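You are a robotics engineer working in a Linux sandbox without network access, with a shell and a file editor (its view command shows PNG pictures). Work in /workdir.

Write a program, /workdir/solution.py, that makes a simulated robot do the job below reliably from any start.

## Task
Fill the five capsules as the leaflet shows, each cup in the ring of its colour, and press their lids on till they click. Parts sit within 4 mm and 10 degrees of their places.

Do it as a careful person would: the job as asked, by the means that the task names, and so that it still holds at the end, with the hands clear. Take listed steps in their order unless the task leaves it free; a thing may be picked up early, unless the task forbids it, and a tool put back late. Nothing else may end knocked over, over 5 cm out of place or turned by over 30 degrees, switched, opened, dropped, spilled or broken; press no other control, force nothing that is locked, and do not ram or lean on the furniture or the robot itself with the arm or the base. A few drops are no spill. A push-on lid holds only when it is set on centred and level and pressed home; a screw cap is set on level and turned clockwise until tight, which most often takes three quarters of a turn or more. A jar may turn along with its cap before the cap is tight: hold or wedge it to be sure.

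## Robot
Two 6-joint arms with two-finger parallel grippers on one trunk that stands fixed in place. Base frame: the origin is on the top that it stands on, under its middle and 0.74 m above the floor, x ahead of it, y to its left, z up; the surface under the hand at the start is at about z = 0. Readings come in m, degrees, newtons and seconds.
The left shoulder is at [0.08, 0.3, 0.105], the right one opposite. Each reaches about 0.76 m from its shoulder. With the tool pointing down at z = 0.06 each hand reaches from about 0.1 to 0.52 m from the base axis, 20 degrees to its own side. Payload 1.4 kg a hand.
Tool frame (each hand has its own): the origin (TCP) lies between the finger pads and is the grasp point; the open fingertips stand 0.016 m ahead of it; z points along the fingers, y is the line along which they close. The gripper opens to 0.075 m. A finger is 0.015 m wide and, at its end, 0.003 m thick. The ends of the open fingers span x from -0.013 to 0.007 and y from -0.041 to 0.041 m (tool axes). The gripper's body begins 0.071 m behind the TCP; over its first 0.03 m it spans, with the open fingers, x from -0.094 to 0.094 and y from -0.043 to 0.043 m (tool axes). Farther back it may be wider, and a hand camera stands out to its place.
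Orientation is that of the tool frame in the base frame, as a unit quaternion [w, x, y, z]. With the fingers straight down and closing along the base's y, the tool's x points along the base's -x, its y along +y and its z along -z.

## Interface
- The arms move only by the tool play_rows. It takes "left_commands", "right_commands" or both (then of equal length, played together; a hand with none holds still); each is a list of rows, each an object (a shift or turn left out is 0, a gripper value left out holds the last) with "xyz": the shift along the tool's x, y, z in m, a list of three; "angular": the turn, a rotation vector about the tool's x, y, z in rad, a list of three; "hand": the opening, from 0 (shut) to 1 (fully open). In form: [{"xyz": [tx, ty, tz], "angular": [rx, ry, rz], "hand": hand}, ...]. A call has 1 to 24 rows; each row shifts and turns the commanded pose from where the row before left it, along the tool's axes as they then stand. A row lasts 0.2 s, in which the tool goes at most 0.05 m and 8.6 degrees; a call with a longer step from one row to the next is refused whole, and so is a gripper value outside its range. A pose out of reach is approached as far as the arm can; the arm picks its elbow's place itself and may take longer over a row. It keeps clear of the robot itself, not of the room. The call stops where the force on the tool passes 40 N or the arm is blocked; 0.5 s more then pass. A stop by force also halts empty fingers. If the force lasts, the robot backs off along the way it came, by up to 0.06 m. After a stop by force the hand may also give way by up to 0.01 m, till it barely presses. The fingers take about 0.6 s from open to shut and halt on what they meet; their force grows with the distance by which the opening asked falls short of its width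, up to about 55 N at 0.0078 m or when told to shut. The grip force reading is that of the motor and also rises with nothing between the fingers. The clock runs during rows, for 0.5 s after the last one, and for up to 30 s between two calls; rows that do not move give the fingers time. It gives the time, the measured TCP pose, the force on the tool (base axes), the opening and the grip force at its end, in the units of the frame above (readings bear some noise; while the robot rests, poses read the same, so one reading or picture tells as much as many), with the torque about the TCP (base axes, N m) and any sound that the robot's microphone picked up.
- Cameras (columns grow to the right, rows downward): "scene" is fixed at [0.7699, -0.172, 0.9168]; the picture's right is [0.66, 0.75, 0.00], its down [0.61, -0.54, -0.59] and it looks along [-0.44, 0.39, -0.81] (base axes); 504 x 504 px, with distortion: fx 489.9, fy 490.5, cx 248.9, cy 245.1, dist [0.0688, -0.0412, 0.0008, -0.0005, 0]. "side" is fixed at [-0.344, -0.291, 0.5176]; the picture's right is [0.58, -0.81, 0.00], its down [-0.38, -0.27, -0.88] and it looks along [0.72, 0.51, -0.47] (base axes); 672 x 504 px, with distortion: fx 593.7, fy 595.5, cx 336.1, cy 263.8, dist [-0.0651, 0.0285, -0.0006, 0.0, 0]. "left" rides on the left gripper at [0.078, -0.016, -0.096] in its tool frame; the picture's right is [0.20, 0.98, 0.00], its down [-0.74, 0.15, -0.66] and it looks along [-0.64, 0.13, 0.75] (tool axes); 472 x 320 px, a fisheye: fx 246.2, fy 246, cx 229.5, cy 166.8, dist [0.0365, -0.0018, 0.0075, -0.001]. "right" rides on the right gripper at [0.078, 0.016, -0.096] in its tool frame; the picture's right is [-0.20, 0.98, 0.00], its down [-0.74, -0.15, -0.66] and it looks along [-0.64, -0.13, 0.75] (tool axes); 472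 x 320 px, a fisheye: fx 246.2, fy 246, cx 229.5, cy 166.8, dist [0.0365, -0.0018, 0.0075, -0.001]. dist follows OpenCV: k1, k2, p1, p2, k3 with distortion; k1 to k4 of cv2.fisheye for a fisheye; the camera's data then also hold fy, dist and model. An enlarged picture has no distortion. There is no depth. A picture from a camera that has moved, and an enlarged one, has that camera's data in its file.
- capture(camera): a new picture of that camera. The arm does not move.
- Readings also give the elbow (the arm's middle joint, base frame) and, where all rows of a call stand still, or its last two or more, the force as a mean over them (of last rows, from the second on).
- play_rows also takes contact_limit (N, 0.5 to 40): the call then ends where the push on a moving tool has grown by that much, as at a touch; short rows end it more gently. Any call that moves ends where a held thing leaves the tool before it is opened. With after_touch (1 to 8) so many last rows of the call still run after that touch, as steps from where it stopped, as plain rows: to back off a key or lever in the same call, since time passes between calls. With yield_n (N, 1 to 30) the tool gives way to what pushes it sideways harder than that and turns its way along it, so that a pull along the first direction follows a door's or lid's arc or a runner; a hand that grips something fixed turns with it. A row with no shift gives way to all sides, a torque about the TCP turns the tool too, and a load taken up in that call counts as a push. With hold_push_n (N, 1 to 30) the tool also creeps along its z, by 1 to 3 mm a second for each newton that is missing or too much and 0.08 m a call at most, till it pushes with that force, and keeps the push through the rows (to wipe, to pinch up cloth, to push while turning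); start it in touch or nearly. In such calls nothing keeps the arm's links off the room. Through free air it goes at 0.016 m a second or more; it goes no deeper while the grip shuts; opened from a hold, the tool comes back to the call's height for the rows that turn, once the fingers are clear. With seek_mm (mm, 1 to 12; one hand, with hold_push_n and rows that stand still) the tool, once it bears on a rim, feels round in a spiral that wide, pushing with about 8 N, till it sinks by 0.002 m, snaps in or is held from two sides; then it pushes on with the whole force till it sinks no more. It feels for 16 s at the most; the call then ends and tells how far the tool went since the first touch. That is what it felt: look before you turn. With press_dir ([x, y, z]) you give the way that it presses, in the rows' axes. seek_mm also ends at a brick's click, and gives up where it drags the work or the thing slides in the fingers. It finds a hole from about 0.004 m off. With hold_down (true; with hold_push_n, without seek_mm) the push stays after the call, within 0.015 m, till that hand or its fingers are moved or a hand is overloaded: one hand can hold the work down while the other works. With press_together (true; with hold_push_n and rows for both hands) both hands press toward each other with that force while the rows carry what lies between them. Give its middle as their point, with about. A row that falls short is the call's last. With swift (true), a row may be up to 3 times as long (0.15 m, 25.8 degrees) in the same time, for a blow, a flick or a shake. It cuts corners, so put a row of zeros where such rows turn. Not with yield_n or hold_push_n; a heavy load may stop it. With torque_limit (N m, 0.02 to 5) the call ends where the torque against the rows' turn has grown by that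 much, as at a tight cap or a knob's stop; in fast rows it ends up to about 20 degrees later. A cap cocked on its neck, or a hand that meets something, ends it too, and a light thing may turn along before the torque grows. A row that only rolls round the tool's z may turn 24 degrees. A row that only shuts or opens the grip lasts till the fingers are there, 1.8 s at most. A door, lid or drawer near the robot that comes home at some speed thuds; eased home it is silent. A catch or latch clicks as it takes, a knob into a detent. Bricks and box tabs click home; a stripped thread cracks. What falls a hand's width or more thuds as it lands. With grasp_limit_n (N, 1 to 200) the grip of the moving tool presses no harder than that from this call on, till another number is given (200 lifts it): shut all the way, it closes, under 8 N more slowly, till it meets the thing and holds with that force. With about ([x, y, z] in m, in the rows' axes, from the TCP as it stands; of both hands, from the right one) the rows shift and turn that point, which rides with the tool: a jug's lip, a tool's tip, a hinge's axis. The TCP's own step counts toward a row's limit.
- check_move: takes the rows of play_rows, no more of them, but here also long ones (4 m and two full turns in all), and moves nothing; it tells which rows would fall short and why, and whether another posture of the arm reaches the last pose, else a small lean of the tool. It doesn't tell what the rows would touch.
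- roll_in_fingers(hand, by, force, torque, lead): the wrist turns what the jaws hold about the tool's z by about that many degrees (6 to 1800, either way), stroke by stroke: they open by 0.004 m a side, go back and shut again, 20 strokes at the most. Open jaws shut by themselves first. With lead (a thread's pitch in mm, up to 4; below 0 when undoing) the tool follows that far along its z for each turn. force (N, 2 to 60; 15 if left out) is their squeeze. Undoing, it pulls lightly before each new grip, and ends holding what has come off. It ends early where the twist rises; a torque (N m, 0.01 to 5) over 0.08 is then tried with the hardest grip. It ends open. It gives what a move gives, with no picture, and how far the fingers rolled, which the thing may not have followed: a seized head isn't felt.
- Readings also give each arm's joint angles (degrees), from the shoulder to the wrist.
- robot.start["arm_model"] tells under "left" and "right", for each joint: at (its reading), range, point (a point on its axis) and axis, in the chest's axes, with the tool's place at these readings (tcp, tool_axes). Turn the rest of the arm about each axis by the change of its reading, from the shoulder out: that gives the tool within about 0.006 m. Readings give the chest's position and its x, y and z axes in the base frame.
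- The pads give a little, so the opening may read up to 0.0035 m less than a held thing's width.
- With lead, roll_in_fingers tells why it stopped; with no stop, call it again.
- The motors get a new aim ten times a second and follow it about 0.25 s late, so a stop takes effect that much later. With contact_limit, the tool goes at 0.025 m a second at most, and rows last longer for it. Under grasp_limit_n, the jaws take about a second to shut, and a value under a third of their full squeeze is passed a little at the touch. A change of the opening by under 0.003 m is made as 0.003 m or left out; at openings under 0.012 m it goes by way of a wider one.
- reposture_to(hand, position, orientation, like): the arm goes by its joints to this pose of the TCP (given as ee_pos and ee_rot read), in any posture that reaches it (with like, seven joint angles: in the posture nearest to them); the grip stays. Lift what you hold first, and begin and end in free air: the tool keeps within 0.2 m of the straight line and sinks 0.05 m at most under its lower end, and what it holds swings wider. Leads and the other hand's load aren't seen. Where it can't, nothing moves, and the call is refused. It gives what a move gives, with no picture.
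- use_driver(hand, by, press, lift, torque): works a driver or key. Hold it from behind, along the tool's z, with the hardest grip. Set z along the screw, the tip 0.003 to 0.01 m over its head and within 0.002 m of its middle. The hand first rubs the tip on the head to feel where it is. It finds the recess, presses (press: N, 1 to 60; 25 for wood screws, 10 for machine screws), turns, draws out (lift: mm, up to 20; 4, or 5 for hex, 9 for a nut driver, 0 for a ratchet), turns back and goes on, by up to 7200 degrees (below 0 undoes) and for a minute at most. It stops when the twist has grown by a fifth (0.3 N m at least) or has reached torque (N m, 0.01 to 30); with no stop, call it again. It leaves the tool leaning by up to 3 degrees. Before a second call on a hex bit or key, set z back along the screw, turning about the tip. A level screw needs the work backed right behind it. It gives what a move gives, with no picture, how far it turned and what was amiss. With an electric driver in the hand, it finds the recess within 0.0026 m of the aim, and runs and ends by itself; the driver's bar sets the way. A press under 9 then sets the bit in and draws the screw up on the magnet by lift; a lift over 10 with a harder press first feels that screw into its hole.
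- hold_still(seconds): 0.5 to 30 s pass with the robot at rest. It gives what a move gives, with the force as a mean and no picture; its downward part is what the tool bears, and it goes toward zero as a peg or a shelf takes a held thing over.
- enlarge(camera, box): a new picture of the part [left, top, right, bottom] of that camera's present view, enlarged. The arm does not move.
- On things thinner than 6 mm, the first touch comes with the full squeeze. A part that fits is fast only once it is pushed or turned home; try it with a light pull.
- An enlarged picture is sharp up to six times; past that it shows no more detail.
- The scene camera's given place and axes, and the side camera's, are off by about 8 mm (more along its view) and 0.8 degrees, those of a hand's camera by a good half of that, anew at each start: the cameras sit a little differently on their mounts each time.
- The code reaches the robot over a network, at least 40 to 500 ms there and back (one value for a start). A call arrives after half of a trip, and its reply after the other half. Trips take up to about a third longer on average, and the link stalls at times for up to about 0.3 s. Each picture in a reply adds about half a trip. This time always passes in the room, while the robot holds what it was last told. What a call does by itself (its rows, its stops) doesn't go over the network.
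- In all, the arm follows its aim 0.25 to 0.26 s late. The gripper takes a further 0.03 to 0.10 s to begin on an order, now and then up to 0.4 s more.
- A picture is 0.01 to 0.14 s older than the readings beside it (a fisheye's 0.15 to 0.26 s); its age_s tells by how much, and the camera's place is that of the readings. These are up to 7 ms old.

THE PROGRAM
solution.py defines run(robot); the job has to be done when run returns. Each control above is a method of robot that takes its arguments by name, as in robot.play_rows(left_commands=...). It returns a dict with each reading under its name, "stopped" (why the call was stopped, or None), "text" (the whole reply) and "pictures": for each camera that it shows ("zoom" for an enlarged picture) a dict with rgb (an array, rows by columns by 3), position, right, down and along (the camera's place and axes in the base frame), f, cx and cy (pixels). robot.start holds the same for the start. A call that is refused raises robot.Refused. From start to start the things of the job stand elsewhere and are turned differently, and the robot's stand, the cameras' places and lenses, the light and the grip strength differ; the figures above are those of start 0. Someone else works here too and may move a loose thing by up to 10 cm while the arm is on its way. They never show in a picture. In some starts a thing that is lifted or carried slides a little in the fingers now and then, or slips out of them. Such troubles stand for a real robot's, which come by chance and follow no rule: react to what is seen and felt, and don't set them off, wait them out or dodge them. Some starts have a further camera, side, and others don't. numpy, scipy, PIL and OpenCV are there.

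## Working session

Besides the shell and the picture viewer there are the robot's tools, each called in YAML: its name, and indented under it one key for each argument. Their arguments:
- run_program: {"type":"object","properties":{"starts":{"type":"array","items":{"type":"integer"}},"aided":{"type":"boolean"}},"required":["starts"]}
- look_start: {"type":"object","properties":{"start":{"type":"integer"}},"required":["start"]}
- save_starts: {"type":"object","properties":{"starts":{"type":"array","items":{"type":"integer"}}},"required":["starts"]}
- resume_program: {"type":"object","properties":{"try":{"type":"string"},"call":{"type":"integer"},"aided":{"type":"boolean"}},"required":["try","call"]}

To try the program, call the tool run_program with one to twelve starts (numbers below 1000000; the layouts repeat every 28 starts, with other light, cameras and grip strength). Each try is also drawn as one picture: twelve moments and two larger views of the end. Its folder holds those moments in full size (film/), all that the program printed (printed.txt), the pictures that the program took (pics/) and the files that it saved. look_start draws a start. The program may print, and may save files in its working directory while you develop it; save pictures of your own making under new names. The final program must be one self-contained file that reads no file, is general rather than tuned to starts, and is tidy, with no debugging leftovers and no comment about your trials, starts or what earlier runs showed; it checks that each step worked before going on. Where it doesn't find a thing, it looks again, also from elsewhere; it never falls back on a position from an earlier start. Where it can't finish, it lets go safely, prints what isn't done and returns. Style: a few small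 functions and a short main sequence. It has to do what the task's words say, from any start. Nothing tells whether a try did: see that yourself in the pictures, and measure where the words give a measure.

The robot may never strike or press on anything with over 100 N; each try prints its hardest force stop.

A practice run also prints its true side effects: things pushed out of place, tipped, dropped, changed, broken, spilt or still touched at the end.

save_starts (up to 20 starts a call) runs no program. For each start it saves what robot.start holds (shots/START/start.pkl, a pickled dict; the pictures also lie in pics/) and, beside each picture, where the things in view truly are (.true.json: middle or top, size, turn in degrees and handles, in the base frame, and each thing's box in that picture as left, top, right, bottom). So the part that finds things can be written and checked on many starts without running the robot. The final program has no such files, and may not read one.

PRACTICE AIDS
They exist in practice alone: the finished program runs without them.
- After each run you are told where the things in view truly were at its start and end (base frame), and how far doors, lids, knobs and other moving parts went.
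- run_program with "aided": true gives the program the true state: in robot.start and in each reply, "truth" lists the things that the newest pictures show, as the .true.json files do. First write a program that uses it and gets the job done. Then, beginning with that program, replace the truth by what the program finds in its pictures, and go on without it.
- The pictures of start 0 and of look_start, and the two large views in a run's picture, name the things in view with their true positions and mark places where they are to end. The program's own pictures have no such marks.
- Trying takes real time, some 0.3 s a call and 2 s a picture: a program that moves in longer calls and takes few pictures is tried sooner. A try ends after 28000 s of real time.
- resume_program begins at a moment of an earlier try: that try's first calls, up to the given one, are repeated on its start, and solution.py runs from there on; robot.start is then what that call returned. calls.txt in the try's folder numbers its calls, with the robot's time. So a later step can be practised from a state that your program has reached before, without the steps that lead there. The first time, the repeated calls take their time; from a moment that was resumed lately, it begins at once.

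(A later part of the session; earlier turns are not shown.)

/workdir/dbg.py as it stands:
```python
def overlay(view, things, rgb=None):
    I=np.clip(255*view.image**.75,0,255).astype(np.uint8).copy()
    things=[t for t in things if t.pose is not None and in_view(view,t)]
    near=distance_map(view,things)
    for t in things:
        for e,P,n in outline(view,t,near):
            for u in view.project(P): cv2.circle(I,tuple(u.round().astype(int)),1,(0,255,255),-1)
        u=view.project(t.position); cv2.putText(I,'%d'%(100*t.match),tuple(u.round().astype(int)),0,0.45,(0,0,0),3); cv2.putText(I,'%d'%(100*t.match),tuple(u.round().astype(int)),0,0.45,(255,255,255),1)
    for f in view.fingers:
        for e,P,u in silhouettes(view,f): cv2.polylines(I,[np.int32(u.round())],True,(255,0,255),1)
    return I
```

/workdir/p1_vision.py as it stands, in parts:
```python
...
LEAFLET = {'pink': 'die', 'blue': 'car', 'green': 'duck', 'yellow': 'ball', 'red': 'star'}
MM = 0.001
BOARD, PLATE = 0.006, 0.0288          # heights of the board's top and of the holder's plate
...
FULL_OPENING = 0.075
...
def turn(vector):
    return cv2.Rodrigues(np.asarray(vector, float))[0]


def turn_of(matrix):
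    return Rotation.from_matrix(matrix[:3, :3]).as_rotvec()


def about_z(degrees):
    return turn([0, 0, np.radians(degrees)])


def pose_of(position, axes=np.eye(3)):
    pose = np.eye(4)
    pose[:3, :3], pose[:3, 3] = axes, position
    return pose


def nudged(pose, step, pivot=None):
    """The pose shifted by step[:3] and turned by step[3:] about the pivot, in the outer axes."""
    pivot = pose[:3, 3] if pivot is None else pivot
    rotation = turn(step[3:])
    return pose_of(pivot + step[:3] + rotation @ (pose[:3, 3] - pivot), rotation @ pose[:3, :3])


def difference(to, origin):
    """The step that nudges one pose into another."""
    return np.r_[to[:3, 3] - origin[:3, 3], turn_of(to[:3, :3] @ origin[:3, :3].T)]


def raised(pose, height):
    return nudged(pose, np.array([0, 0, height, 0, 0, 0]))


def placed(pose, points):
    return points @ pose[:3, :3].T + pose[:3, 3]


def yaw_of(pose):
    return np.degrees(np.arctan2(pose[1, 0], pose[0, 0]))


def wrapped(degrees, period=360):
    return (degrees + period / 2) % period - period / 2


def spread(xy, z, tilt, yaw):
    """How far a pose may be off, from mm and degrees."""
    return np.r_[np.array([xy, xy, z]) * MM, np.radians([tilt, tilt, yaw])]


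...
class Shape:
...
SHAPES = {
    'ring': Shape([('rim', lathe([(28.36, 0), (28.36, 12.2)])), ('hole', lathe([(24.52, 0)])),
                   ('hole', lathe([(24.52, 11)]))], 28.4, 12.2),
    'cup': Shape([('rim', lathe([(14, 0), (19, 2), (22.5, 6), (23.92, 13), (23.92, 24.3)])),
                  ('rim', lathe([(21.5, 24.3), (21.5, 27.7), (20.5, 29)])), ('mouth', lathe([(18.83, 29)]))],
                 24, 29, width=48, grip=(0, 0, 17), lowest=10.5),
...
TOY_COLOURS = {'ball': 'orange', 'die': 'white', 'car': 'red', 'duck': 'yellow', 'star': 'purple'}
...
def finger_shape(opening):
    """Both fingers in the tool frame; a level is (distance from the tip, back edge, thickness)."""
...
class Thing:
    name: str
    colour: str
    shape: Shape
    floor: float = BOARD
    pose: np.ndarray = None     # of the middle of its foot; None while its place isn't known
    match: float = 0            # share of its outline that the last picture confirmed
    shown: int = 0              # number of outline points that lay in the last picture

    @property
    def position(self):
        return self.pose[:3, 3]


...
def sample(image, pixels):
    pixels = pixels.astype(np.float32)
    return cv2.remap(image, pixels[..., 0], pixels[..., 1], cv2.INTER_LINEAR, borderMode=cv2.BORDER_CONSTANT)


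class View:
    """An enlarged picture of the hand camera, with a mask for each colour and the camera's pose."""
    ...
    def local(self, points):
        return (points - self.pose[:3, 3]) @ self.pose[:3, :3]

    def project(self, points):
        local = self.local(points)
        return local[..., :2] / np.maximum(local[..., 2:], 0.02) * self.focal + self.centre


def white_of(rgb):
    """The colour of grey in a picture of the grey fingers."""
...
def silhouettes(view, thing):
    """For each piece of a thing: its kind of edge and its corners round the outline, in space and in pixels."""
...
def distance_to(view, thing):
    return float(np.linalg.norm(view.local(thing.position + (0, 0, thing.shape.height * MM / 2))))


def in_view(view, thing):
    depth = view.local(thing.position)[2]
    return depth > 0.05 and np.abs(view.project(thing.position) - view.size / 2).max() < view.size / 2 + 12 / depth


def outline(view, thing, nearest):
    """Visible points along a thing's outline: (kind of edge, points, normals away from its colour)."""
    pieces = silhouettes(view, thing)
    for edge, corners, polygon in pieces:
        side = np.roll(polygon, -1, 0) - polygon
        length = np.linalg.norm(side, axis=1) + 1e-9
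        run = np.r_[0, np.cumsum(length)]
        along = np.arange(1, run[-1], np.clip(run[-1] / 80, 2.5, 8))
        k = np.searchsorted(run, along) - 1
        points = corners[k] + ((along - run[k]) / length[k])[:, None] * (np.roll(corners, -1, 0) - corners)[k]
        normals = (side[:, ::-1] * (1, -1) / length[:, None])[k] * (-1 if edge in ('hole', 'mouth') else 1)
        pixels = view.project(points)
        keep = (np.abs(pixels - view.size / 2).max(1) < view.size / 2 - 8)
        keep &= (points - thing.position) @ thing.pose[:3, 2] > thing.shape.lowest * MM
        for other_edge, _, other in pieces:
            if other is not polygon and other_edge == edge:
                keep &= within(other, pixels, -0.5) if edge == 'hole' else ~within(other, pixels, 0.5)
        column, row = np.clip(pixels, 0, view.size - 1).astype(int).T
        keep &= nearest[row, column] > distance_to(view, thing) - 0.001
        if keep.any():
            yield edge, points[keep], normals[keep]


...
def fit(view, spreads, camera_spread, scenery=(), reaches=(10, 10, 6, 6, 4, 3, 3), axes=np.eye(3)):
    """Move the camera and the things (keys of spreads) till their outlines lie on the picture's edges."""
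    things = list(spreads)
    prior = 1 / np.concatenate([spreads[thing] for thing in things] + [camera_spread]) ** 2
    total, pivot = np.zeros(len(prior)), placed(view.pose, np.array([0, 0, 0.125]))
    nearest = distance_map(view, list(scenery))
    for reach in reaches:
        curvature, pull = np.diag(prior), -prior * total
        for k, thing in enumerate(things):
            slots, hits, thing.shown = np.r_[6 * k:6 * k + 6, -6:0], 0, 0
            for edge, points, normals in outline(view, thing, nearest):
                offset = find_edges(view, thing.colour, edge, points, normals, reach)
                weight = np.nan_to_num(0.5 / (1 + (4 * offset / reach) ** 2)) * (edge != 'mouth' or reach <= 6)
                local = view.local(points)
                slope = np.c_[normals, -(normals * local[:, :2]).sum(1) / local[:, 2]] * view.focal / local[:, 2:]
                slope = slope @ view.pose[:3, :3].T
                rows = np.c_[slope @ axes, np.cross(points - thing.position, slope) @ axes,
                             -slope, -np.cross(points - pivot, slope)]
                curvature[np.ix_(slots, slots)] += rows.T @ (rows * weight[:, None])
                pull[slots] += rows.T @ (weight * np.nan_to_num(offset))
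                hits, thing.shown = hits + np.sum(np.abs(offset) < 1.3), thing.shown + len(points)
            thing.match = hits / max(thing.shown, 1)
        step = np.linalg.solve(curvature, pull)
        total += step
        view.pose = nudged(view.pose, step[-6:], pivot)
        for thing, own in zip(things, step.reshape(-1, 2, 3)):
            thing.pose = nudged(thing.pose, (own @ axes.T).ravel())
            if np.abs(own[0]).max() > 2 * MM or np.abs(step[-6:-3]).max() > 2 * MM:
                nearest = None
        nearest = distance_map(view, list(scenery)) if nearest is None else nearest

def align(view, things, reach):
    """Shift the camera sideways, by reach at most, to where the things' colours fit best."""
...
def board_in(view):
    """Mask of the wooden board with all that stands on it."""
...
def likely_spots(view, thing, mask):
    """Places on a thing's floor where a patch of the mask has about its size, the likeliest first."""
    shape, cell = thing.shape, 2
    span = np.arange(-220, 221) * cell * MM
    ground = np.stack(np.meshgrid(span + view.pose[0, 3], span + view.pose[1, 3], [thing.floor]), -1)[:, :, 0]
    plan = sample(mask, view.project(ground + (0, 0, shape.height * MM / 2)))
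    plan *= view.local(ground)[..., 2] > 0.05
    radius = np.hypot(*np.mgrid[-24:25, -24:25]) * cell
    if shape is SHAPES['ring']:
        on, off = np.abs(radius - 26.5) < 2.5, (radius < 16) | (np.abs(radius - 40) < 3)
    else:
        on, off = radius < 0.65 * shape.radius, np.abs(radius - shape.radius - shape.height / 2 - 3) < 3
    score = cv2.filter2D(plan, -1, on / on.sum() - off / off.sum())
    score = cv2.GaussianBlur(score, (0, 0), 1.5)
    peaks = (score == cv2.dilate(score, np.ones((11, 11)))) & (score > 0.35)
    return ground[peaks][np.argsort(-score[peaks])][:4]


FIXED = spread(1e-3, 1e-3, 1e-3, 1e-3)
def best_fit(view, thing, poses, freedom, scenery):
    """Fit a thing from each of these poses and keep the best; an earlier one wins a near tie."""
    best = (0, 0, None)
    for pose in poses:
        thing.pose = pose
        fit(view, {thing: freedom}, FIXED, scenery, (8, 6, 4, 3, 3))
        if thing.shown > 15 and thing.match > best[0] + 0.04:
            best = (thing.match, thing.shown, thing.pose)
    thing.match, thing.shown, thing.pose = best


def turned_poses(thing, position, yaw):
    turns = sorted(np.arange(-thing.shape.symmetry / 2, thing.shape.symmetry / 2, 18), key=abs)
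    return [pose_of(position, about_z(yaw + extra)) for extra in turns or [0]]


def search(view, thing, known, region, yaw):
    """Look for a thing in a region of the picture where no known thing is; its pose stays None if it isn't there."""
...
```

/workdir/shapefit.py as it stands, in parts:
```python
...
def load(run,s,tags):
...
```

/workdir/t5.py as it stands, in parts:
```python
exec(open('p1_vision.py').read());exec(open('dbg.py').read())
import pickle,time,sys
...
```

View /workdir/v/a.png

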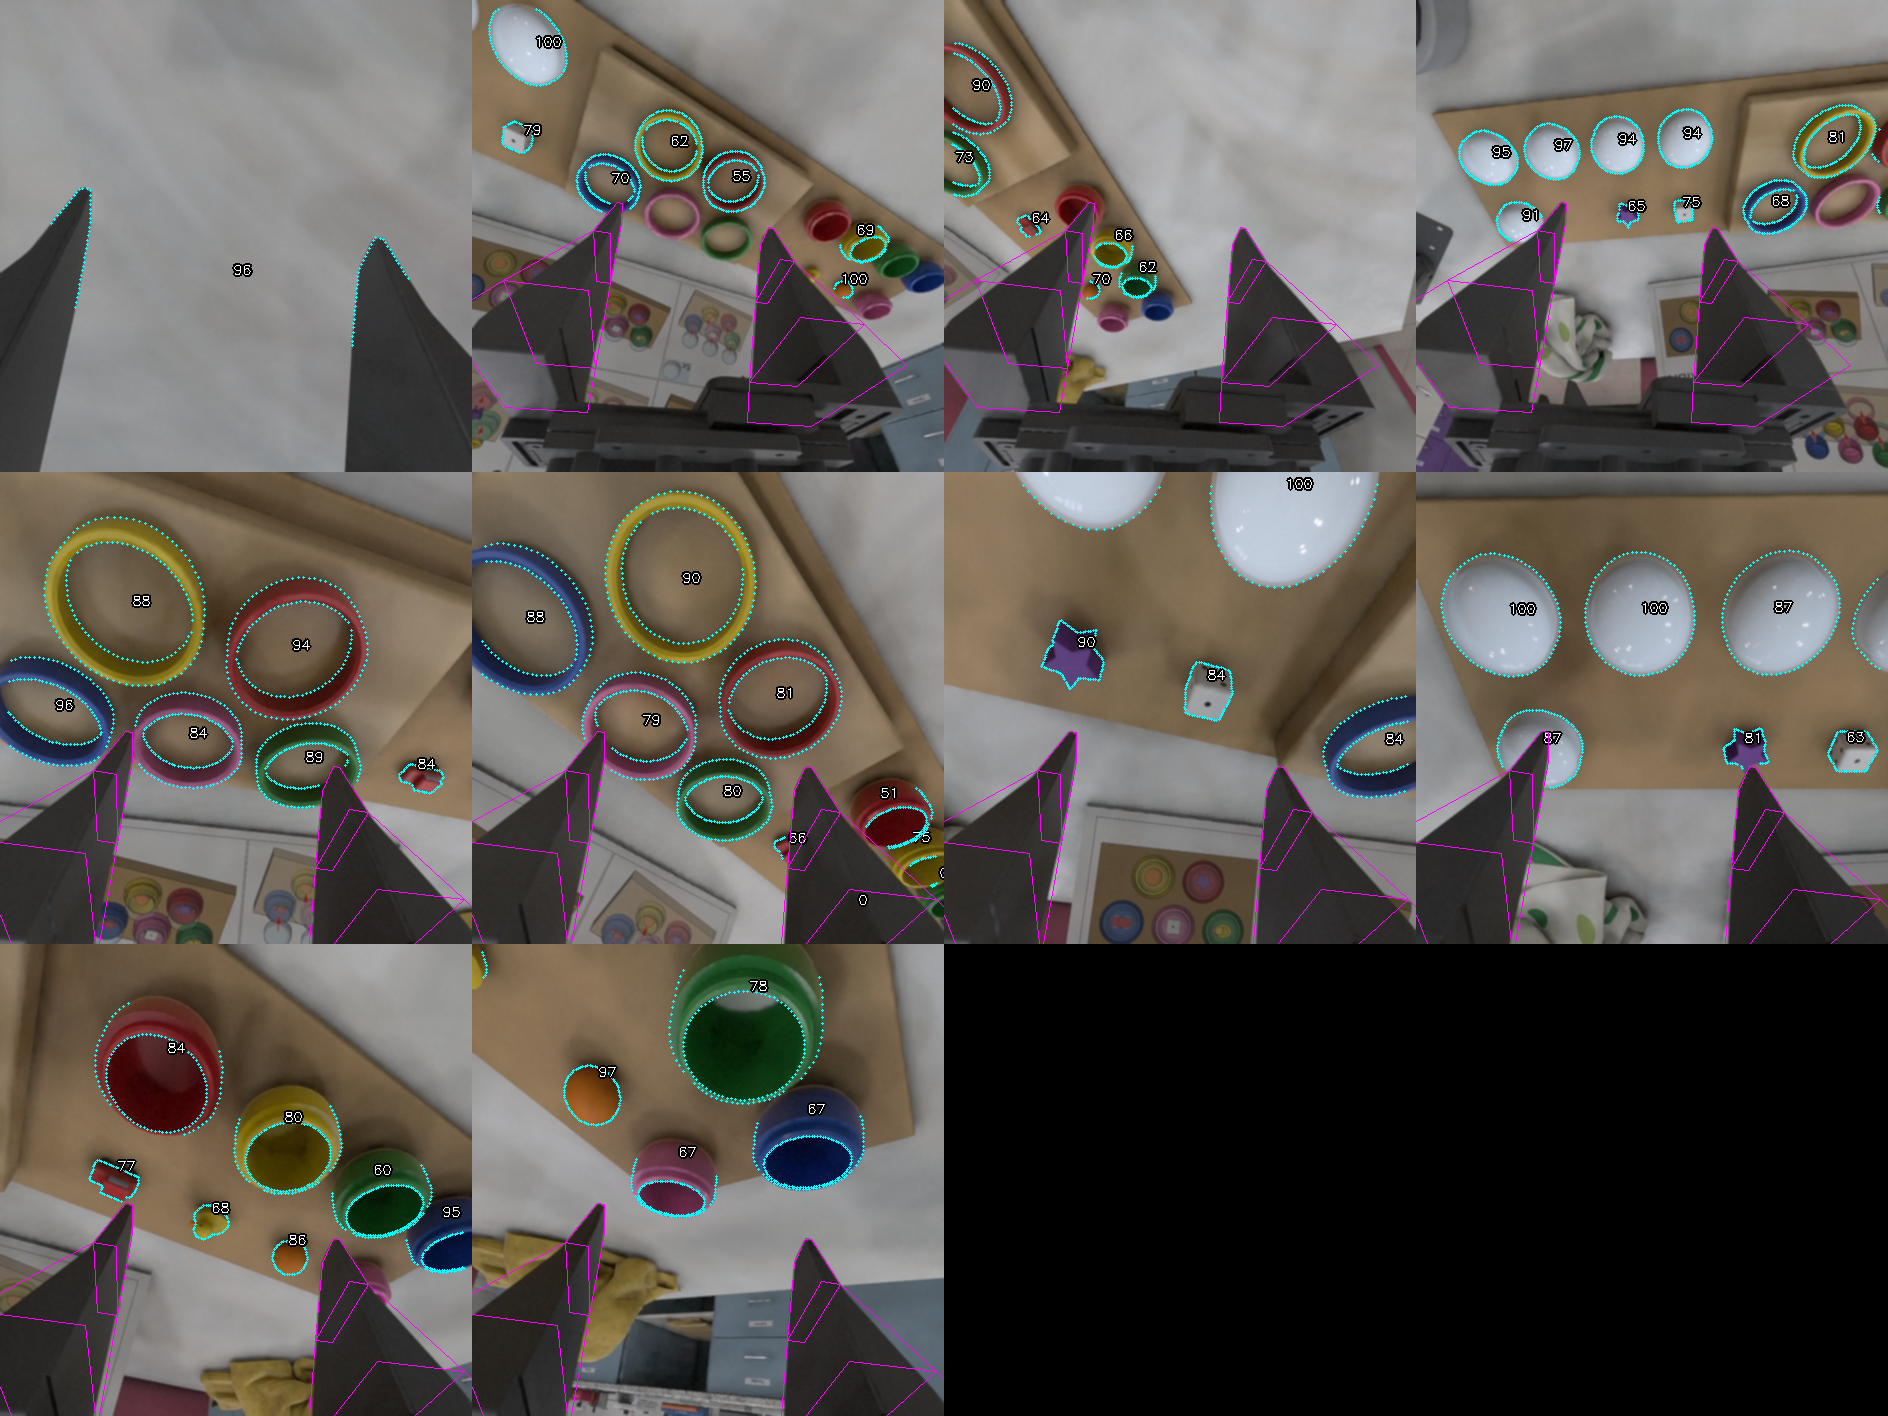

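```bash
cd /workdir; python - <<'EOF'
s=open('p1_vision.py').read()
s=s.replace("""    shown: int = 0              # number of outline points that lay in the last picture
""","""    shown: float = 0            # share of its outline that wasn't hidden in it
""")
s=s.replace('''    """Visible points along a thing's outline: (kind of edge, points, normals away from its colour)."""
    pieces = silhouettes(view, thing)
''','''    """Visible points along a thing's outline, as a list of (kind of edge, points, normals away from its colour)."""
    pieces, visible, whole = silhouettes(view, thing), [], 0
''')
s=s.replace('''        keep = (np.abs(pixels - view.size / 2).max(1) < view.size / 2 - 8)
        keep &= (points - thing.position) @ thing.pose[:3, 2] > thing.shape.lowest * MM
''','''        keep = (points - thing.position) @ thing.pose[:3, 2] > thing.shape.lowest * MM
''')
s=s.replace('''        column, row = np.clip(pixels, 0, view.size - 1).astype(int).T
        keep &= nearest[row, column] > distance_to(view, thing) - 0.001
        if keep.any():
            yield edge, points[keep], normals[keep]
''','''        whole += keep.sum()
        column, row = np.clip(pixels, 0, view.size - 1).astype(int).T
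        keep &= np.abs(pixels - view.size / 2).max(1) < view.size / 2 - 8
        keep &= nearest[row, column] > distance_to(view, thing) - 0.001
        if keep.any():
            visible.append((edge, points[keep], normals[keep]))
    thing.shown = sum(len(points) for _, points, _ in visible) / max(whole, 1)
    return visible
''')
s=s.replace("slots, hits, thing.shown = np.r_[6 * k:6 * k + 6, -6:0], 0, 0","slots, hits = np.r_[6 * k:6 * k + 6, -6:0], []")
s=s.replace("""                hits, thing.shown = hits + np.sum(np.abs(offset) < 1.3), thing.shown + len(points)
            thing.match = hits / max(thing.shown, 1)
""","""                hits.extend(np.abs(offset) < 1.3)
            thing.match = sum(hits) / max(len(hits), 1)
""")
s=s.replace("if thing.shown > 15 and thing.match","if thing.shown > 0.6 and thing.match")
s=s.replace("    plan *= view.local(ground)[..., 2] > 0.05\n","    plan *= (view.local(ground)[..., 2] > 0.05) & (np.linalg.norm(view.local(ground), axis=2) < 0.33)\n")
s=s.replace("span = np.arange(-220, 221) * cell * MM","span = np.arange(-150, 151) * cell * MM")
open('p1_vision.py','w').write(s)
EOF
cat > p2_arm.py <<'EOF'


# ---------------------------------------------------------------- the arm

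class Trouble(Exception):
    """A step didn't work out."""


def hand_axes(heading, tilt):
    """Fingers down, leaning by tilt towards the heading; the camera is on the side away from it."""
    return about_z(heading) @ turn([0, -np.radians(tilt), 0]) @ np.diag([-1., 1, -1])


def likeness(poses, others):
    a, b = (np.array([np.r_[p[:3, 3] / 0.35, p[:3, :3].ravel() / 2.5] for p in group]) for group in (poses, others))
    return np.exp(-((a[:, None] - b) ** 2).sum(2))


class Arm:
    """The left arm, moved in the frame of the fitted parts; it learns how far its readings are off that frame."""
    JOINTS = [0, 1, 3, 4, 5, 6]
    STICTION = np.radians([0.5, 1.3, 1.2, 1.15, 0.95, 0.9])   # by which each joint trails its command

    def __init__(self, robot):
        model, chest = robot.start['arm_model']['left'], np.array(robot.start['chest position'])
        self.robot, self.reading = robot, robot.start
        self.rest = np.radians(model['at'])[self.JOINTS]
        self.limits = np.radians(model['range'])[self.JOINTS].T
        self.points = np.array(model['point'])[self.JOINTS] + chest
        self.axes = np.array([np.divide(a, np.linalg.norm(a)) for a in model['axis']])[self.JOINTS]
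        self.rest_pose = pose_of(model['tcp'] + chest, turn(turn_of(np.array(model['tool_axes']).T)))
        self.command = self.goal = self.read_pose()
        self.lag = np.array([-self.STICTION, self.STICTION])
        self.seen_at, self.errors, self.weights = [], [], None

    def read_pose(self):
        w, x, y, z = self.reading['left_ee_rot']
        return pose_of(self.reading['left_ee_pos'], Rotation.from_quat([x, y, z, w]).as_matrix())

    @property
    def pose(self):
        return nudged(self.read_pose(), self.error_at(self.goal))

    @property
    def opening(self):
        return self.reading['left_opening']

    def learn(self, true_pose, read_pose):
        self.goal = true_pose
        self.seen_at.append(true_pose)
        self.errors.append(difference(true_pose, read_pose))
        kernel = 1 + likeness(self.seen_at, self.seen_at)
        self.weights = np.linalg.solve(kernel + 0.02 * np.eye(len(kernel)), self.errors)

    def error_at(self, pose):
        """A smooth fit to all errors seen so far, which passes through the last one."""
        if not self.errors:
            return np.zeros(6)
        alike = likeness([pose, self.seen_at[-1]], self.seen_at)
        there, last = (1 + alike) @ self.weights
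        return there + (self.errors[-1] - last) * alike[0, -1] ** 6

    def as_read(self, pose):
        return nudged(pose, -self.error_at(pose))

    def forward(self, joints):
        """The tool's pose and its Jacobian."""
        chain, axes, points = np.eye(4), [], []
        for axis, point, angle in zip(self.axes, self.points, joints - self.rest):
            axes.append(chain[:3, :3] @ axis)
            points.append(placed(chain, point))
            chain = chain @ nudged(np.eye(4), np.r_[0, 0, 0, axis * angle], point)
        pose = chain @ self.rest_pose
        return pose, np.c_[np.cross(axes, pose[:3, 3] - points), axes].T

    def inverse(self, pose, joints):
        """The joints that come nearest to a pose, and by how much they miss it."""
        scale = np.array([1, 1, 1, 0.2, 0.2, 0.2])
        for _ in range(30):
            reached, jacobian = self.forward(joints)
            miss, jacobian = difference(pose, reached) * scale, jacobian * scale[:, None]
            if np.linalg.norm(miss) < 1e-5:
                break
            step = np.linalg.solve(jacobian.T @ jacobian + 1e-5 * np.eye(6), jacobian.T @ miss)
            joints = np.clip(joints + step * min(1, 0.4 / np.abs(step).max()), *self.limits)
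        return joints, np.linalg.norm(miss)

    def joints(self):
        return self.inverse(self.read_pose(), np.radians(self.reading['left_joint angles'])[self.JOINTS])[0]

    def reaches(self, pose):
        joints, miss = self.inverse(self.as_read(pose), self.rest)
        slack = np.minimum(joints - self.limits[0], self.limits[1] - joints)
        return miss < MM and np.all(slack > np.radians([5, 5, ELBOW_SLACK, 5, 5, 8]))

    def azimuth(self, position):
        return yaw_of(pose_of([0, 0, 0], np.outer(position - self.points[0], [1, 0, 0])))

    def within_reach(self, pose):
        """The pose, leant outward as far as the arm needs to get there."""
        axis = about_z(self.azimuth(pose[:3, 3])) @ [0, -1, 0]
        for lean in range(0, 40, 3):
            leant = nudged(pose, np.r_[0, 0, 0, axis * np.radians(lean)])
            if self.reaches(leant):
                return leant
        raise Trouble('that is out of reach')

    def play(self, commands, **options):
        """Take the commanded pose through these poses, then let the arm come to rest."""
        rows = []
        for command in commands:
            step = difference(command, self.command)
            count = steps_for(step, 0.045, 8)
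            for _ in range(count):
                shift, angular = step.reshape(2, 3) @ self.command[:3, :3] / count
                rows.append({'xyz': shift.tolist(), 'angular': angular.tolist()})
                self.command = nudged(self.command, step / count)
        rows += [{}, {}]
        for first in range(0, len(rows), 24):
            self.reading = self.robot.play_rows(left_commands=rows[first:first + 24], **options)
            if self.reading['stopped']:
                reason = self.reading['stopped']
                self.relax()
                raise Trouble(reason)

    def relax(self):
        """Make the place where the arm stands its commanded one."""
        self.command = self.read_pose()
        self.reading = self.robot.reposture_to(hand='left', position=self.reading['left_ee_pos'],
                                               orientation=self.reading['left_ee_rot'],
                                               like=self.reading['left_joint angles'])

    def go(self, *goals, pace=0.03, free=True):
        """Move along straight lines, commanding each joint ahead by as much as friction holds it back."""
        path, here = [self.joints()], self.read_pose()
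        for goal in goals:
            step = difference(self.as_read(goal), here)
            count = steps_for(step, pace, 6)
            shares = [*np.arange(1, count) / count, *([1 - 0.3 / count] if goal is goals[-1] else []), 1]
            for share in shares:
                path.append(self.inverse(nudged(here, step * share), path[-1])[0])
            here = nudged(here, step)
        ahead = self.inverse(self.command, path[0])[0] - path[0]
        commands, way = [], np.zeros(6)
        for joints, after in zip(path, path[1:]):
            moving = np.abs(after - joints) > np.radians(0.02)
            turning = moving & (np.sign(after - joints) != way)
            way = np.where(moving, np.sign(after - joints), way)
            ahead = np.where(way == 0, ahead, np.where(way > 0, self.lag[1], self.lag[0]))
            if not commands and turning.any():
                commands.append(joints + 0.7 * ahead)
            commands.append(after + ahead)
        self.goal = goals[-1]
        self.play([self.forward(np.clip(joints, *self.limits))[0] for joints in commands])
        if free:
            self.lag += 0.6 * (path[-1] - self.joints()) * [way < 0, way > 0]
            self.lag = np.clip(self.lag, np.outer([-2, 0], self.STICTION), np.outer([0, 2], self.STICTION))

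    def settle(self, goal, tolerance):
        """Go to a pose near by, and again till the readings say that the arm is there."""
        for _ in range(4):
            self.go(goal, pace=0.01)
            if distance(goal, self.pose) < tolerance:
                break

    def grip(self, opening, force=20):
        rows = [{'hand': float(min(opening / FULL_OPENING, 1))}, {}]
        self.reading = self.robot.play_rows(left_commands=rows, grasp_limit_n=force)


ELBOW_SLACK = 25


def steps_for(step, shift, degrees):
    return max(1, int(np.ceil(max(np.linalg.norm(step[:3]) / shift, np.degrees(np.linalg.norm(step[3:])) / degrees))))


def distance(pose, other):
    """In m, with a degree of turn counted as 0.7 mm."""
    step = difference(pose, other)
    return max(np.linalg.norm(step[:3]), 0.04 * np.linalg.norm(step[3:]))
EOF
cat > t6.py <<'EOF'
exec(open('p1_vision.py').read());exec(open('p2_arm.py').read())
import pickle,time
np.set_printoptions(precision=1,suppress=True,linewidth=190)
class R: start=pickle.load(open('shots/1/start.pkl','rb'))
A=Arm(R)
for tilt in (24,27,28,30,32,34,36,38,40):
    t=time.time()
    T=pose_of([.637,.357,.036],hand_axes(A.azimuth(np.array([.637,.357,0])),tilt));q,m=A.inverse(T,A.rest);print(tilt,np.degrees(q),m*1000,np.linalg.svd(A.forward(q)[1])[1][-1]*1000,time.time()-t)
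for p,h,t in (([.342,.071,.06],45,20),([.506,.226,.03],45,20),([.549,.269,.035],45,20),([.549,.269,.035],-45,20),([.438,.167,.06],45,20),([.241,-.041,.03],-135,20),([.241,-.041,.03],-63,20),([.37,.19,.13],-135,20),([.37,.19,.13],-27,33),([.37,.19,.06],-27,33),([.23,.057,.13],-55,10)):
    T=pose_of(p,hand_axes(h,t));q,m=A.inverse(T,A.rest);print(p,h,t,np.degrees(q),m*1000,A.reaches(T))
EOF
python t6.py
```

```text
24 [-5.6 63.7 29.6 62.5 90.   0. ] 13.937692316361174 28.07542884147067 0.010589838027954102
27 [-5.6 71.3 14.  67.7 90.   0. ] 0.3709035689417697 0.350266542928136 0.008851766586303711
28 [-5.6 64.7 27.5 59.9 90.   0. ] 0.0031613836709156696 24.345123892289415 0.0020570755004882812
30 [-5.6 59.2 38.8 52.1 90.   0. ] 0.007978844083134146 44.0613333782622 0.0016324520111083984
32 [-5.6 55.5 46.4 46.1 90.   0. ] 0.0021666037579169996 57.07697777889964 0.0016231536865234375
34 [-5.6 52.5 52.5 40.9 90.   0. ] 0.001108171145326177 67.4231562363629 0.0017333030700683594
36 [-5.6 50.1 57.9 36.1 90.   0. ] 0.000890949525481721 76.1899992722033 0.0019373893737792969
38 [-5.6 47.9 62.6 31.5 90.   0. ] 0.003563028718689277 83.8750422657548 0.0017201900482177734
40 [-5.6 46.  66.9 27.1 90.   0. ] 2.8291056510196422e-05 90.74208245137807 0.0019545555114746094
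[0.342, 0.071, 0.06] 45 20 [ 41.5  20.5  94.   64.2 110.   86.3] 7.167764248344924e-05 True
[0.506, 0.226, 0.03] 45 20 [ 11.   37.2  76.1  55.3 106.5  54.4] 2.3096576955521296e-05 True
[0.549, 0.269, 0.035] 45 20 [  5.   46.3  59.6  61.  105.2  48.2] 0.004079846339232178 True
[0.549, 0.269, 0.035] -45 20 [  2.4  45.2  61.6  58.2  76.6 -40.8] 0.0005802625427971571 True
[0.438, 0.167, 0.06] 45 20 [ 21.4  25.6  86.9  59.1 108.3  65.1] 7.360717109614824e-05 True
[0.241, -0.041, 0.03] -135 20 [ 59.8  25.1  94.5  55.   70.7 -74.3] 1.6222040363329844e-05 True
[0.241, -0.041, 0.03] -63 20 [ 62.   19.2 103.8  36.9  89.7  -0.9] 4.493090970903555e-05 True
[0.37, 0.19, 0.13] -135 20 [  17.1   16.9   83.1   88.    72.4 -118. ] 8.819733478333168 False
[0.37, 0.19, 0.13] -27 33 [ 18.1  -7.9 114.1  41.1  85.2  -7.5] 6.783420758084357e-05 True
[0.37, 0.19, 0.06] -27 33 [ 18.1  -4.9 127.8  24.5  85.2  -7.5] 9.492258881318824e-06 True
[0.23, 0.057, 0.13] -55 10 [55.   5.6 96.7 67.7 90.   0. ] 0.0013657347213098191 True<string>:30: RuntimeWarning: invalid value encountered in divide
```

```bash
cd /workdir; python - <<'EOF'
s=open('p2_arm.py').read()
s=s.replace("""        self.axes = np.array([np.divide(a, np.linalg.norm(a)) for a in model['axis']])[self.JOINTS]
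""","""        self.axes = np.array([axis / np.linalg.norm(axis) for axis in np.array(model['axis'])[self.JOINTS]])
""")
s=s.replace("np.radians([5, 5, ELBOW_SLACK, 5, 5, 8])","self.SLACK").replace("ELBOW_SLACK = 25\n\n\n","")
s=s.replace("""
    def __init__(self, robot):
        model""","""    SLACK = np.radians([5, 5, 36, 5, 5, 8])                   # kept from the joints' ends and a stretched elbow

    def __init__(self, robot):
        model""")
open('p2_arm.py','w').write(s)
EOF
cat > p3_job.py <<'EOF'


# ---------------------------------------------------------------- finding the parts

CLOSE_BOX, WIDE_BOX, FINGER_BOX = [101, 0, 361, 260], [76, 0, 396, 320], [131, 50, 331, 250]
TRAVEL_HEIGHT = 0.13


class Cell:
    """The arm, its camera and what is known of the parts."""

    def __init__(self, robot):
        self.robot, self.arm = robot, Arm(robot)
        self.rings = {colour: Thing(f'{colour} ring', colour, SHAPES['ring'], PLATE) for colour in LEAFLET}
        self.cups = {colour: Thing(f'{colour} cup', colour, SHAPES['cup']) for colour in LEAFLET}
        self.toys = {colour: Thing(toy, TOY_COLOURS[toy], SHAPES[toy]) for colour, toy in LEAFLET.items()}
        self.lids = [Thing('lid', 'white', SHAPES['lid']) for _ in LEAFLET]
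        self.things = [*self.rings.values(), *self.cups.values(), *self.lids, *self.toys.values()]
        self.held = self.hold = self.white = self.mount = self.told_mount = None

    def shot(self, box):
        return self.robot.enlarge(camera='left', box=box)['pictures']['zoom']

    def around_shoulder(self, azimuth, height):
        centre = self.arm.points[0] * (1, 1, 0)
        return pose_of(centre + about_z(azimuth) @ (0.3, 0, height), hand_axes(azimuth, 0))

    def calibrate(self):
        """Find the camera's colour cast, and its place on the hand by the outline of the fingers."""
        for azimuth in (30, 45, 15):
            self.arm.go(self.around_shoulder(azimuth, 0.12))
            shot = self.shot(FINGER_BOX)
            self.white = white_of(shot['rgb'])
            view = View(shot, self.white)
            view.pose = self.told_mount = np.linalg.inv(self.arm.read_pose()) @ view.pose
            tips = Thing('fingertips', 'dark', Shape(finger_shape(self.arm.opening).parts[::3], 0, 0), pose=np.eye(4))
            fit(view, {tips: FIXED}, spread(8, 8, 0.5, 0.5), reaches=(60, 60, 40, 40, 20, 20, 10, 10, 6, 4, 3, 3))
            self.mount = view.pose
            if tips.match > 0.75:
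                return
        raise Trouble("the fingers can't be made out in the hand camera")

    def view(self, box=CLOSE_BOX):
        """A new picture, with the camera where it is expected, and the tool's pose as read at that moment."""
        view = View(self.shot(box), self.white)
        read = view.pose @ np.linalg.inv(self.told_mount)
        view.pose = nudged(read, self.arm.error_at(self.arm.goal)) @ self.mount
        self.attach(view)
        return view, read

    def attach(self, view):
        """Put the fingers, and what they hold, where the view's camera has them."""
        tool = view.pose @ np.linalg.inv(self.mount)
        view.fingers = [Thing('fingers', 'dark', finger_shape(self.arm.opening), pose=tool)]
        if self.held:
            self.held.pose = tool @ self.hold
            view.fingers.append(self.held)

    def standing(self):
        return [thing for thing in self.things if thing.pose is not None and thing is not self.held]

    def holder_yaw(self):
        left, right = self.rings['green'].pose, self.rings['blue'].pose
        return 0 if left is None or right is None else bearing(right[:3, 3] - left[:3, 3])

    def look(self):
        """Take a picture and bring the hand's pose and those of the parts in view up to date."""
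        view, read = self.view()
        known = [thing for thing in self.standing() if in_view(view, thing)]
        if known:
            self.register(view, known)
        found = self.search_missing(view, known)
        spreads = {thing: spread(10 if thing in found else 1.5, 0.1, 0.1, 8) for thing in known}
        before = [thing.pose for thing in known]
        fit(view, spreads, spread(4, 4, 1, 1), known)
        self.attach(view)
        for thing, pose in zip(known, before):
            thing.pose = thing.pose if thing.match > 0.4 else pose
        if any(thing.match > 0.5 and thing.shown > 0.3 for thing in known):
            self.arm.learn(view.fingers[0].pose, read)
        if self.held:
            self.follow_held(view)
        return view

    def register(self, view, known):
        """Fit the camera to the known things, and forget the place of those that are no longer there."""
        expected = view.pose
        for reach in (0.02, 0.04):
            view.pose = expected.copy()
            align(view, known, reach)
            self.attach(view)
            fit(view, dict.fromkeys(known, spread(0.2, 0.1, 0.1, 1)), spread(6, 6, 1.5, 1.5), known, (16, 12, 8))
            self.attach(view)
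            fit(view, dict.fromkeys(known, spread(1, 0.1, 0.1, 5)), spread(4, 4, 1, 1), known, (8, 6, 4))
            self.attach(view)
            if sum(thing.match * thing.shown for thing in known) > 0.4 * sum(thing.shown for thing in known):
                break
        for thing in [thing for thing in known if thing.shown > 0.6 and thing.match < 0.25]:
            thing.pose = None
            known.remove(thing)

    def search_missing(self, view, known):
        found, board = [], board_in(view)
        for thing in self.things:
            if thing.pose is None:
                search(view, thing, known, board, self.holder_yaw())
                if thing.pose is not None:
                    found.append(thing)
                    known.append(thing)
        return found

    def follow_held(self, view):
        """Refit the held thing, which may have slid; the picture tells little about its distance."""
        thing, view.fingers = self.held, view.fingers[:1]
        depth = 0.6 if thing.shape.radius > 20 else 0.2
        fit(view, {thing: spread(3, depth, 1.5, 1.5)}, FIXED, (), (14, 10, 6, 4, 3, 3), view.pose[:3, :3])
        if thing.match > 0.4:
            self.hold = np.linalg.inv(view.fingers[0].pose) @ thing.pose

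    def find_board(self):
        """Points along the middle of the board, from a sweep of wide pictures."""
        ground = np.stack(np.meshgrid(np.arange(-0.1, 0.8, 0.005), np.arange(-0.45, 0.9, 0.005), [BOARD]), -1)[:, :, 0]
        wood = np.zeros(ground.shape[:2], bool)
        for azimuth in (10, -30, -70):
            self.arm.go(self.around_shoulder(azimuth, 0.16))
            view, _ = self.view(WIDE_BOX)
            wood |= (sample(view.masks['wood'], view.project(ground)) > 0.5) & (view.local(ground)[..., 2] > 0.05)
        count, labels, stats, _ = cv2.connectedComponentsWithStats(np.uint8(wood))
        if count < 2:
            raise Trouble("the board isn't in sight")
        points = ground[labels == 1 + stats[1:, cv2.CC_STAT_AREA].argmax()]
        middle = points.mean(0)
        axis = np.linalg.svd(points - middle, full_matrices=False)[2][0]
        first, last = np.percentile((points - middle) @ axis, [8, 92])
        spots = [middle + axis * along for along in np.linspace(first, last, int((last - first) / 0.11) + 2)]
        return spots if self.arm.azimuth(spots[0]) < self.arm.azimuth(spots[-1]) else spots[::-1]

    def look_at(self, spot):
        heading = self.arm.azimuth(spot)
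        self.arm.go(self.arm.within_reach(pose_of([*spot[:2], TRAVEL_HEIGHT], hand_axes(heading, 8))))
        return self.look()

    def survey(self):
        self.spots = self.find_board()
        for spot in self.spots:
            self.look_at(spot)

    # ------------------------------------------------------------ handling

    def clearance(self, tool, opening, apart_from):
        """The least gap between the fingers or the camera at this pose and the things that stand around."""
        side = opening / MM / 2
        fingers = [(x, y * (side + thick), 16 - up) for y in (-1, 1)
                   for up, back, thick in ((0, -5, 3), (12, -15, 5), (24, -25, 7)) for x in (7, back / 2, back)]
        points = placed(tool, np.array(fingers + [(94, y, -80) for y in (-40, -16, 10)]) * MM)
        gaps = [np.maximum(np.linalg.norm((points - thing.position)[:, :2], axis=1) - thing.shape.radius * MM,
                           points[:, 2] - thing.position[2] - thing.shape.height * MM).min()
                for thing in self.standing() if thing not in apart_from and thing.floor == BOARD]
        return min(gaps + [1])

    def plan_grasp(self, thing, goal):
        """The tool's pose in the thing's frame: within reach at both ends, clear of neighbours, facing outward."""
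        shape, options = thing.shape, []
        for heading in shape.headings:
            for tilt in range(12 if shape.radius > 20 else 20, 40, 3):
                axes = hand_axes(heading, tilt)
                grasp = pose_of((shape.grip - axes @ (0.8, 0, 16)) * MM, axes)
                off = abs(wrapped(yaw_of(thing.pose) + heading - self.arm.azimuth(thing.position)))
                gap = self.clearance(thing.pose @ grasp, open_width(thing), [thing])
                options.append((off / 8 + tilt + 4 * max(0, 7 - gap / MM), grasp))
        for _, grasp in sorted(options, key=lambda option: option[0]):
            ends = [thing.pose @ grasp] + ([goal @ grasp] if shape.symmetry else [])
            if all(self.arm.reaches(raised(end, up)) for end in ends for up in (0.025, 0)):
                return grasp
        raise Trouble(f"the {thing.name} can't be reached")

    def travel(self, target, height=TRAVEL_HEIGHT):
        """Up, across and to above a pose."""
        here = self.arm.pose
        stops = [here] if np.linalg.norm(difference(target, here)[:2]) > 0.02 and here[2, 3] < height - 0.015 else []
        self.arm.go(*[self.arm.within_reach(raised(pose, height - pose[2, 3])) for pose in stops + [target]])

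    def steer(self, target, tolerance, looks=3):
        """Go to a pose given as a function of what is seen, looking and correcting till the hand is there."""
        for _ in range(looks):
            self.arm.settle(target(), tolerance)
            self.look()
            if distance(target(), self.arm.pose) < 1.3 * tolerance:
                return True
        return False

    def pick(self, thing, goal):
        self.arm.grip(open_width(thing))
        self.travel(thing.pose @ self.plan_grasp(thing, goal))
        view = self.look()
        if thing.shape.symmetry:
            best_fit(view, thing, turned_poses(thing, thing.position, self.holder_yaw()), spread(3, 0.1, 0.1, 20), [])
        grasp = self.plan_grasp(thing, goal)
        above = (thing.shape.height - thing.shape.grip[2] + 8) * MM
        self.steer(lambda: raised(thing.pose @ grasp, above), 2 * MM)
        self.steer(lambda: thing.pose @ grasp, 1.2 * MM)
        self.arm.grip(0, GRIP_FORCE)
        self.look()
        self.held, self.hold = thing, np.linalg.inv(self.arm.pose) @ thing.pose

    def carry(self, goal, above):
        """Bring the held thing to stand over its goal; returns the function that gives the tool's pose there."""
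        def tool(height):
            pose = goal()
            if not self.held.shape.symmetry:
                pose = pose_of(pose[:3, 3], about_z(self.arm.azimuth(pose[:3, 3]) + 180 - yaw_of(np.linalg.inv(self.hold))))
            return raised(pose, height) @ np.linalg.inv(self.hold)
        self.travel(tool(0))
        self.look()
        self.steer(lambda: tool(above), 1 * MM, 4)
        return tool

    def release(self, opening, floor):
        thing = self.held
        self.arm.grip(opening)
        self.held, thing.floor = None, floor
        thing.pose = pose_of([*thing.position[:2], floor], about_z(yaw_of(thing.pose)))
        self.arm.go(raised(self.arm.pose, 0.035), pace=0.012)


GRIP_FORCE = 15


def bearing(vector):
    return np.degrees(np.arctan2(vector[1], vector[0]))


def open_width(thing):
    return (thing.shape.width + 11) * MM


def set_cup(cell, colour):
    cup, ring = cell.cups[colour], cell.rings[colour]
    cell.pick(cup, ring.pose)
    tool = cell.carry(lambda: ring.pose, 0.012)
    cell.steer(lambda: tool(0.0005), 1.5 * MM, 1)
    cell.release(0.056, PLATE)
    cell.look()
EOF
sed -i 's/        return yaw_of(pose_of(\[0, 0, 0\], np.outer(position - self.points\[0\], \[1, 0, 0\])))/        return bearing(position - self.points[0])/' p2_arm.py
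cat > dev.py <<'EOF'

# ================= dev harness
import pickle, os, time
np.set_printoptions(precision=1,suppress=True,linewidth=200)
U=np.array([1e3]*3+[57.3]*3)
class Spy:
    def __init__(s,robot): s.__dict__.update(r=robot,n=0,last=None)
    def __getattr__(s,k):
        f=getattr(s.r,k)
        if k in('start','Refused'): return f
        def g(**a):
            s.n+=1;r=f(**a)
            if k not in('enlarge','capture'):
                s.last=r
                extra=[l for l in r['text'].split('\n') if not l.startswith(('left_','right_','chest','time','left joints','right joints'))]
                if r['stopped'] or any(w in r['text'].lower() for w in('sound','click','thud','heard')): print('  [%d] TEXT'%s.n,extra)
            return r
        return g
_look=Cell.look
def look(s):
    t0=time.process_time();goal=s.arm.goal;pre=s.arm.pose;was={t:t.pose is not None for t in s.things}
    v=_look(s);n=s.robot.n
    inv=[t for t in s.things if t.pose is not None and in_view(v,t)]
    print(' [%d] look %.1fs miss'%(n,time.process_time()-t0),difference(goal,s.arm.pose)*U,'jump',difference(s.arm.pose,pre)*U,
      ('hold %s m%.2f'%(np.r_[s.hold[:3,3]*1e3,(s.held.pose[:2,2])*57.3],s.held.match) if s.held else ''),
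      ' '.join(('+' if t.pose is not None else '-')+t.name for t in s.things if was[t]!=(t.pose is not None)),
      ' '.join('%s?%.2f'%(t.name,t.match) for t in inv if t.match<.45 and t.shown>.4))
    cv2.imwrite('L%03d.jpg'%n,overlay(v,s.things)[...,::-1])
    return v
Cell.look=look
_grip=Arm.grip
def grip(s,o,*a):
    _grip(s,o,*a);print(' [%d] grip %.1f -> %.1f mm, %.1f N'%(s.robot.n,o*1e3,s.opening*1e3,s.reading['left_grip_force']))
Arm.grip=grip
def save(cell,tag):
    r=cell.robot;cell.robot=cell.arm.robot=None
    names={id(v):k for k,v in SHAPES.items()}
    d=dict(cell={k:v for k,v in cell.__dict__.items() if k not in('arm','things','rings','cups','toys','lids','held')},arm={k:v for k,v in cell.arm.__dict__.items() if k!='reading'},
      things=[{k:v for k,v in t.__dict__.items() if k!='shape'} for t in cell.things],held=cell.things.index(cell.held) if cell.held else None)
    pickle.dump(d,open('state%03d.pkl'%r.n,'wb'));cell.robot=cell.arm.robot=r
    print('== %s: call %d, t=%.0f'%(tag,r.n,cell.arm.reading['time']))
def restore(robot,run,n):
    d=pickle.load(open('/workdir/runs/%s/state%03d.pkl'%(run,n),'rb'))
    class R: start=pickle.load(open('/workdir/shots/1/start.pkl','rb'))
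    cell=Cell(R);cell.__dict__.update(d['cell']);cell.arm.__dict__.update(d['arm'])
    for t,e in zip(cell.things,d['things']): t.__dict__.update(e)
    cell.held=None if d['held'] is None else cell.things[d['held']]
    cell.robot=cell.arm.robot=Spy(robot);cell.robot.n=n
    cell.arm.reading=cell.robot.hold_still(seconds=0.5)
    return cell
def dump(cell):
    if cell.rings['green'].pose is None: return
    R=about_z(cell.holder_yaw());o=cell.rings['pink'].position-R@[0,.032,0]
    print('MAP yaw %.1f'%cell.holder_yaw(),'; '.join('%s %s'%(t.name,'?' if t.pose is None else str(((t.position-o)@R)[:2]*1e3)+(' %.0f'%wrapped(yaw_of(t.pose)-cell.holder_yaw()) if t.shape.symmetry else '')) for t in cell.things))
EOF
cat > main.py <<'EOF'
def run(robot):
    cell=Cell(Spy(robot))
    cell.calibrate();cell.survey();dump(cell);save(cell,'survey')
    for c in LEAFLET:
        set_cup(cell,c);save(cell,c+' cup')
    dump(cell)
EOF
cat > mk.sh <<'EOF'
cat p1_vision.py p2_arm.py p3_job.py dbg.py dev.py ${1:-main.py} > solution.py; python -c "exec(open('solution.py').read())"
EOF
sh mk.sh
```

```text
(no output)
```

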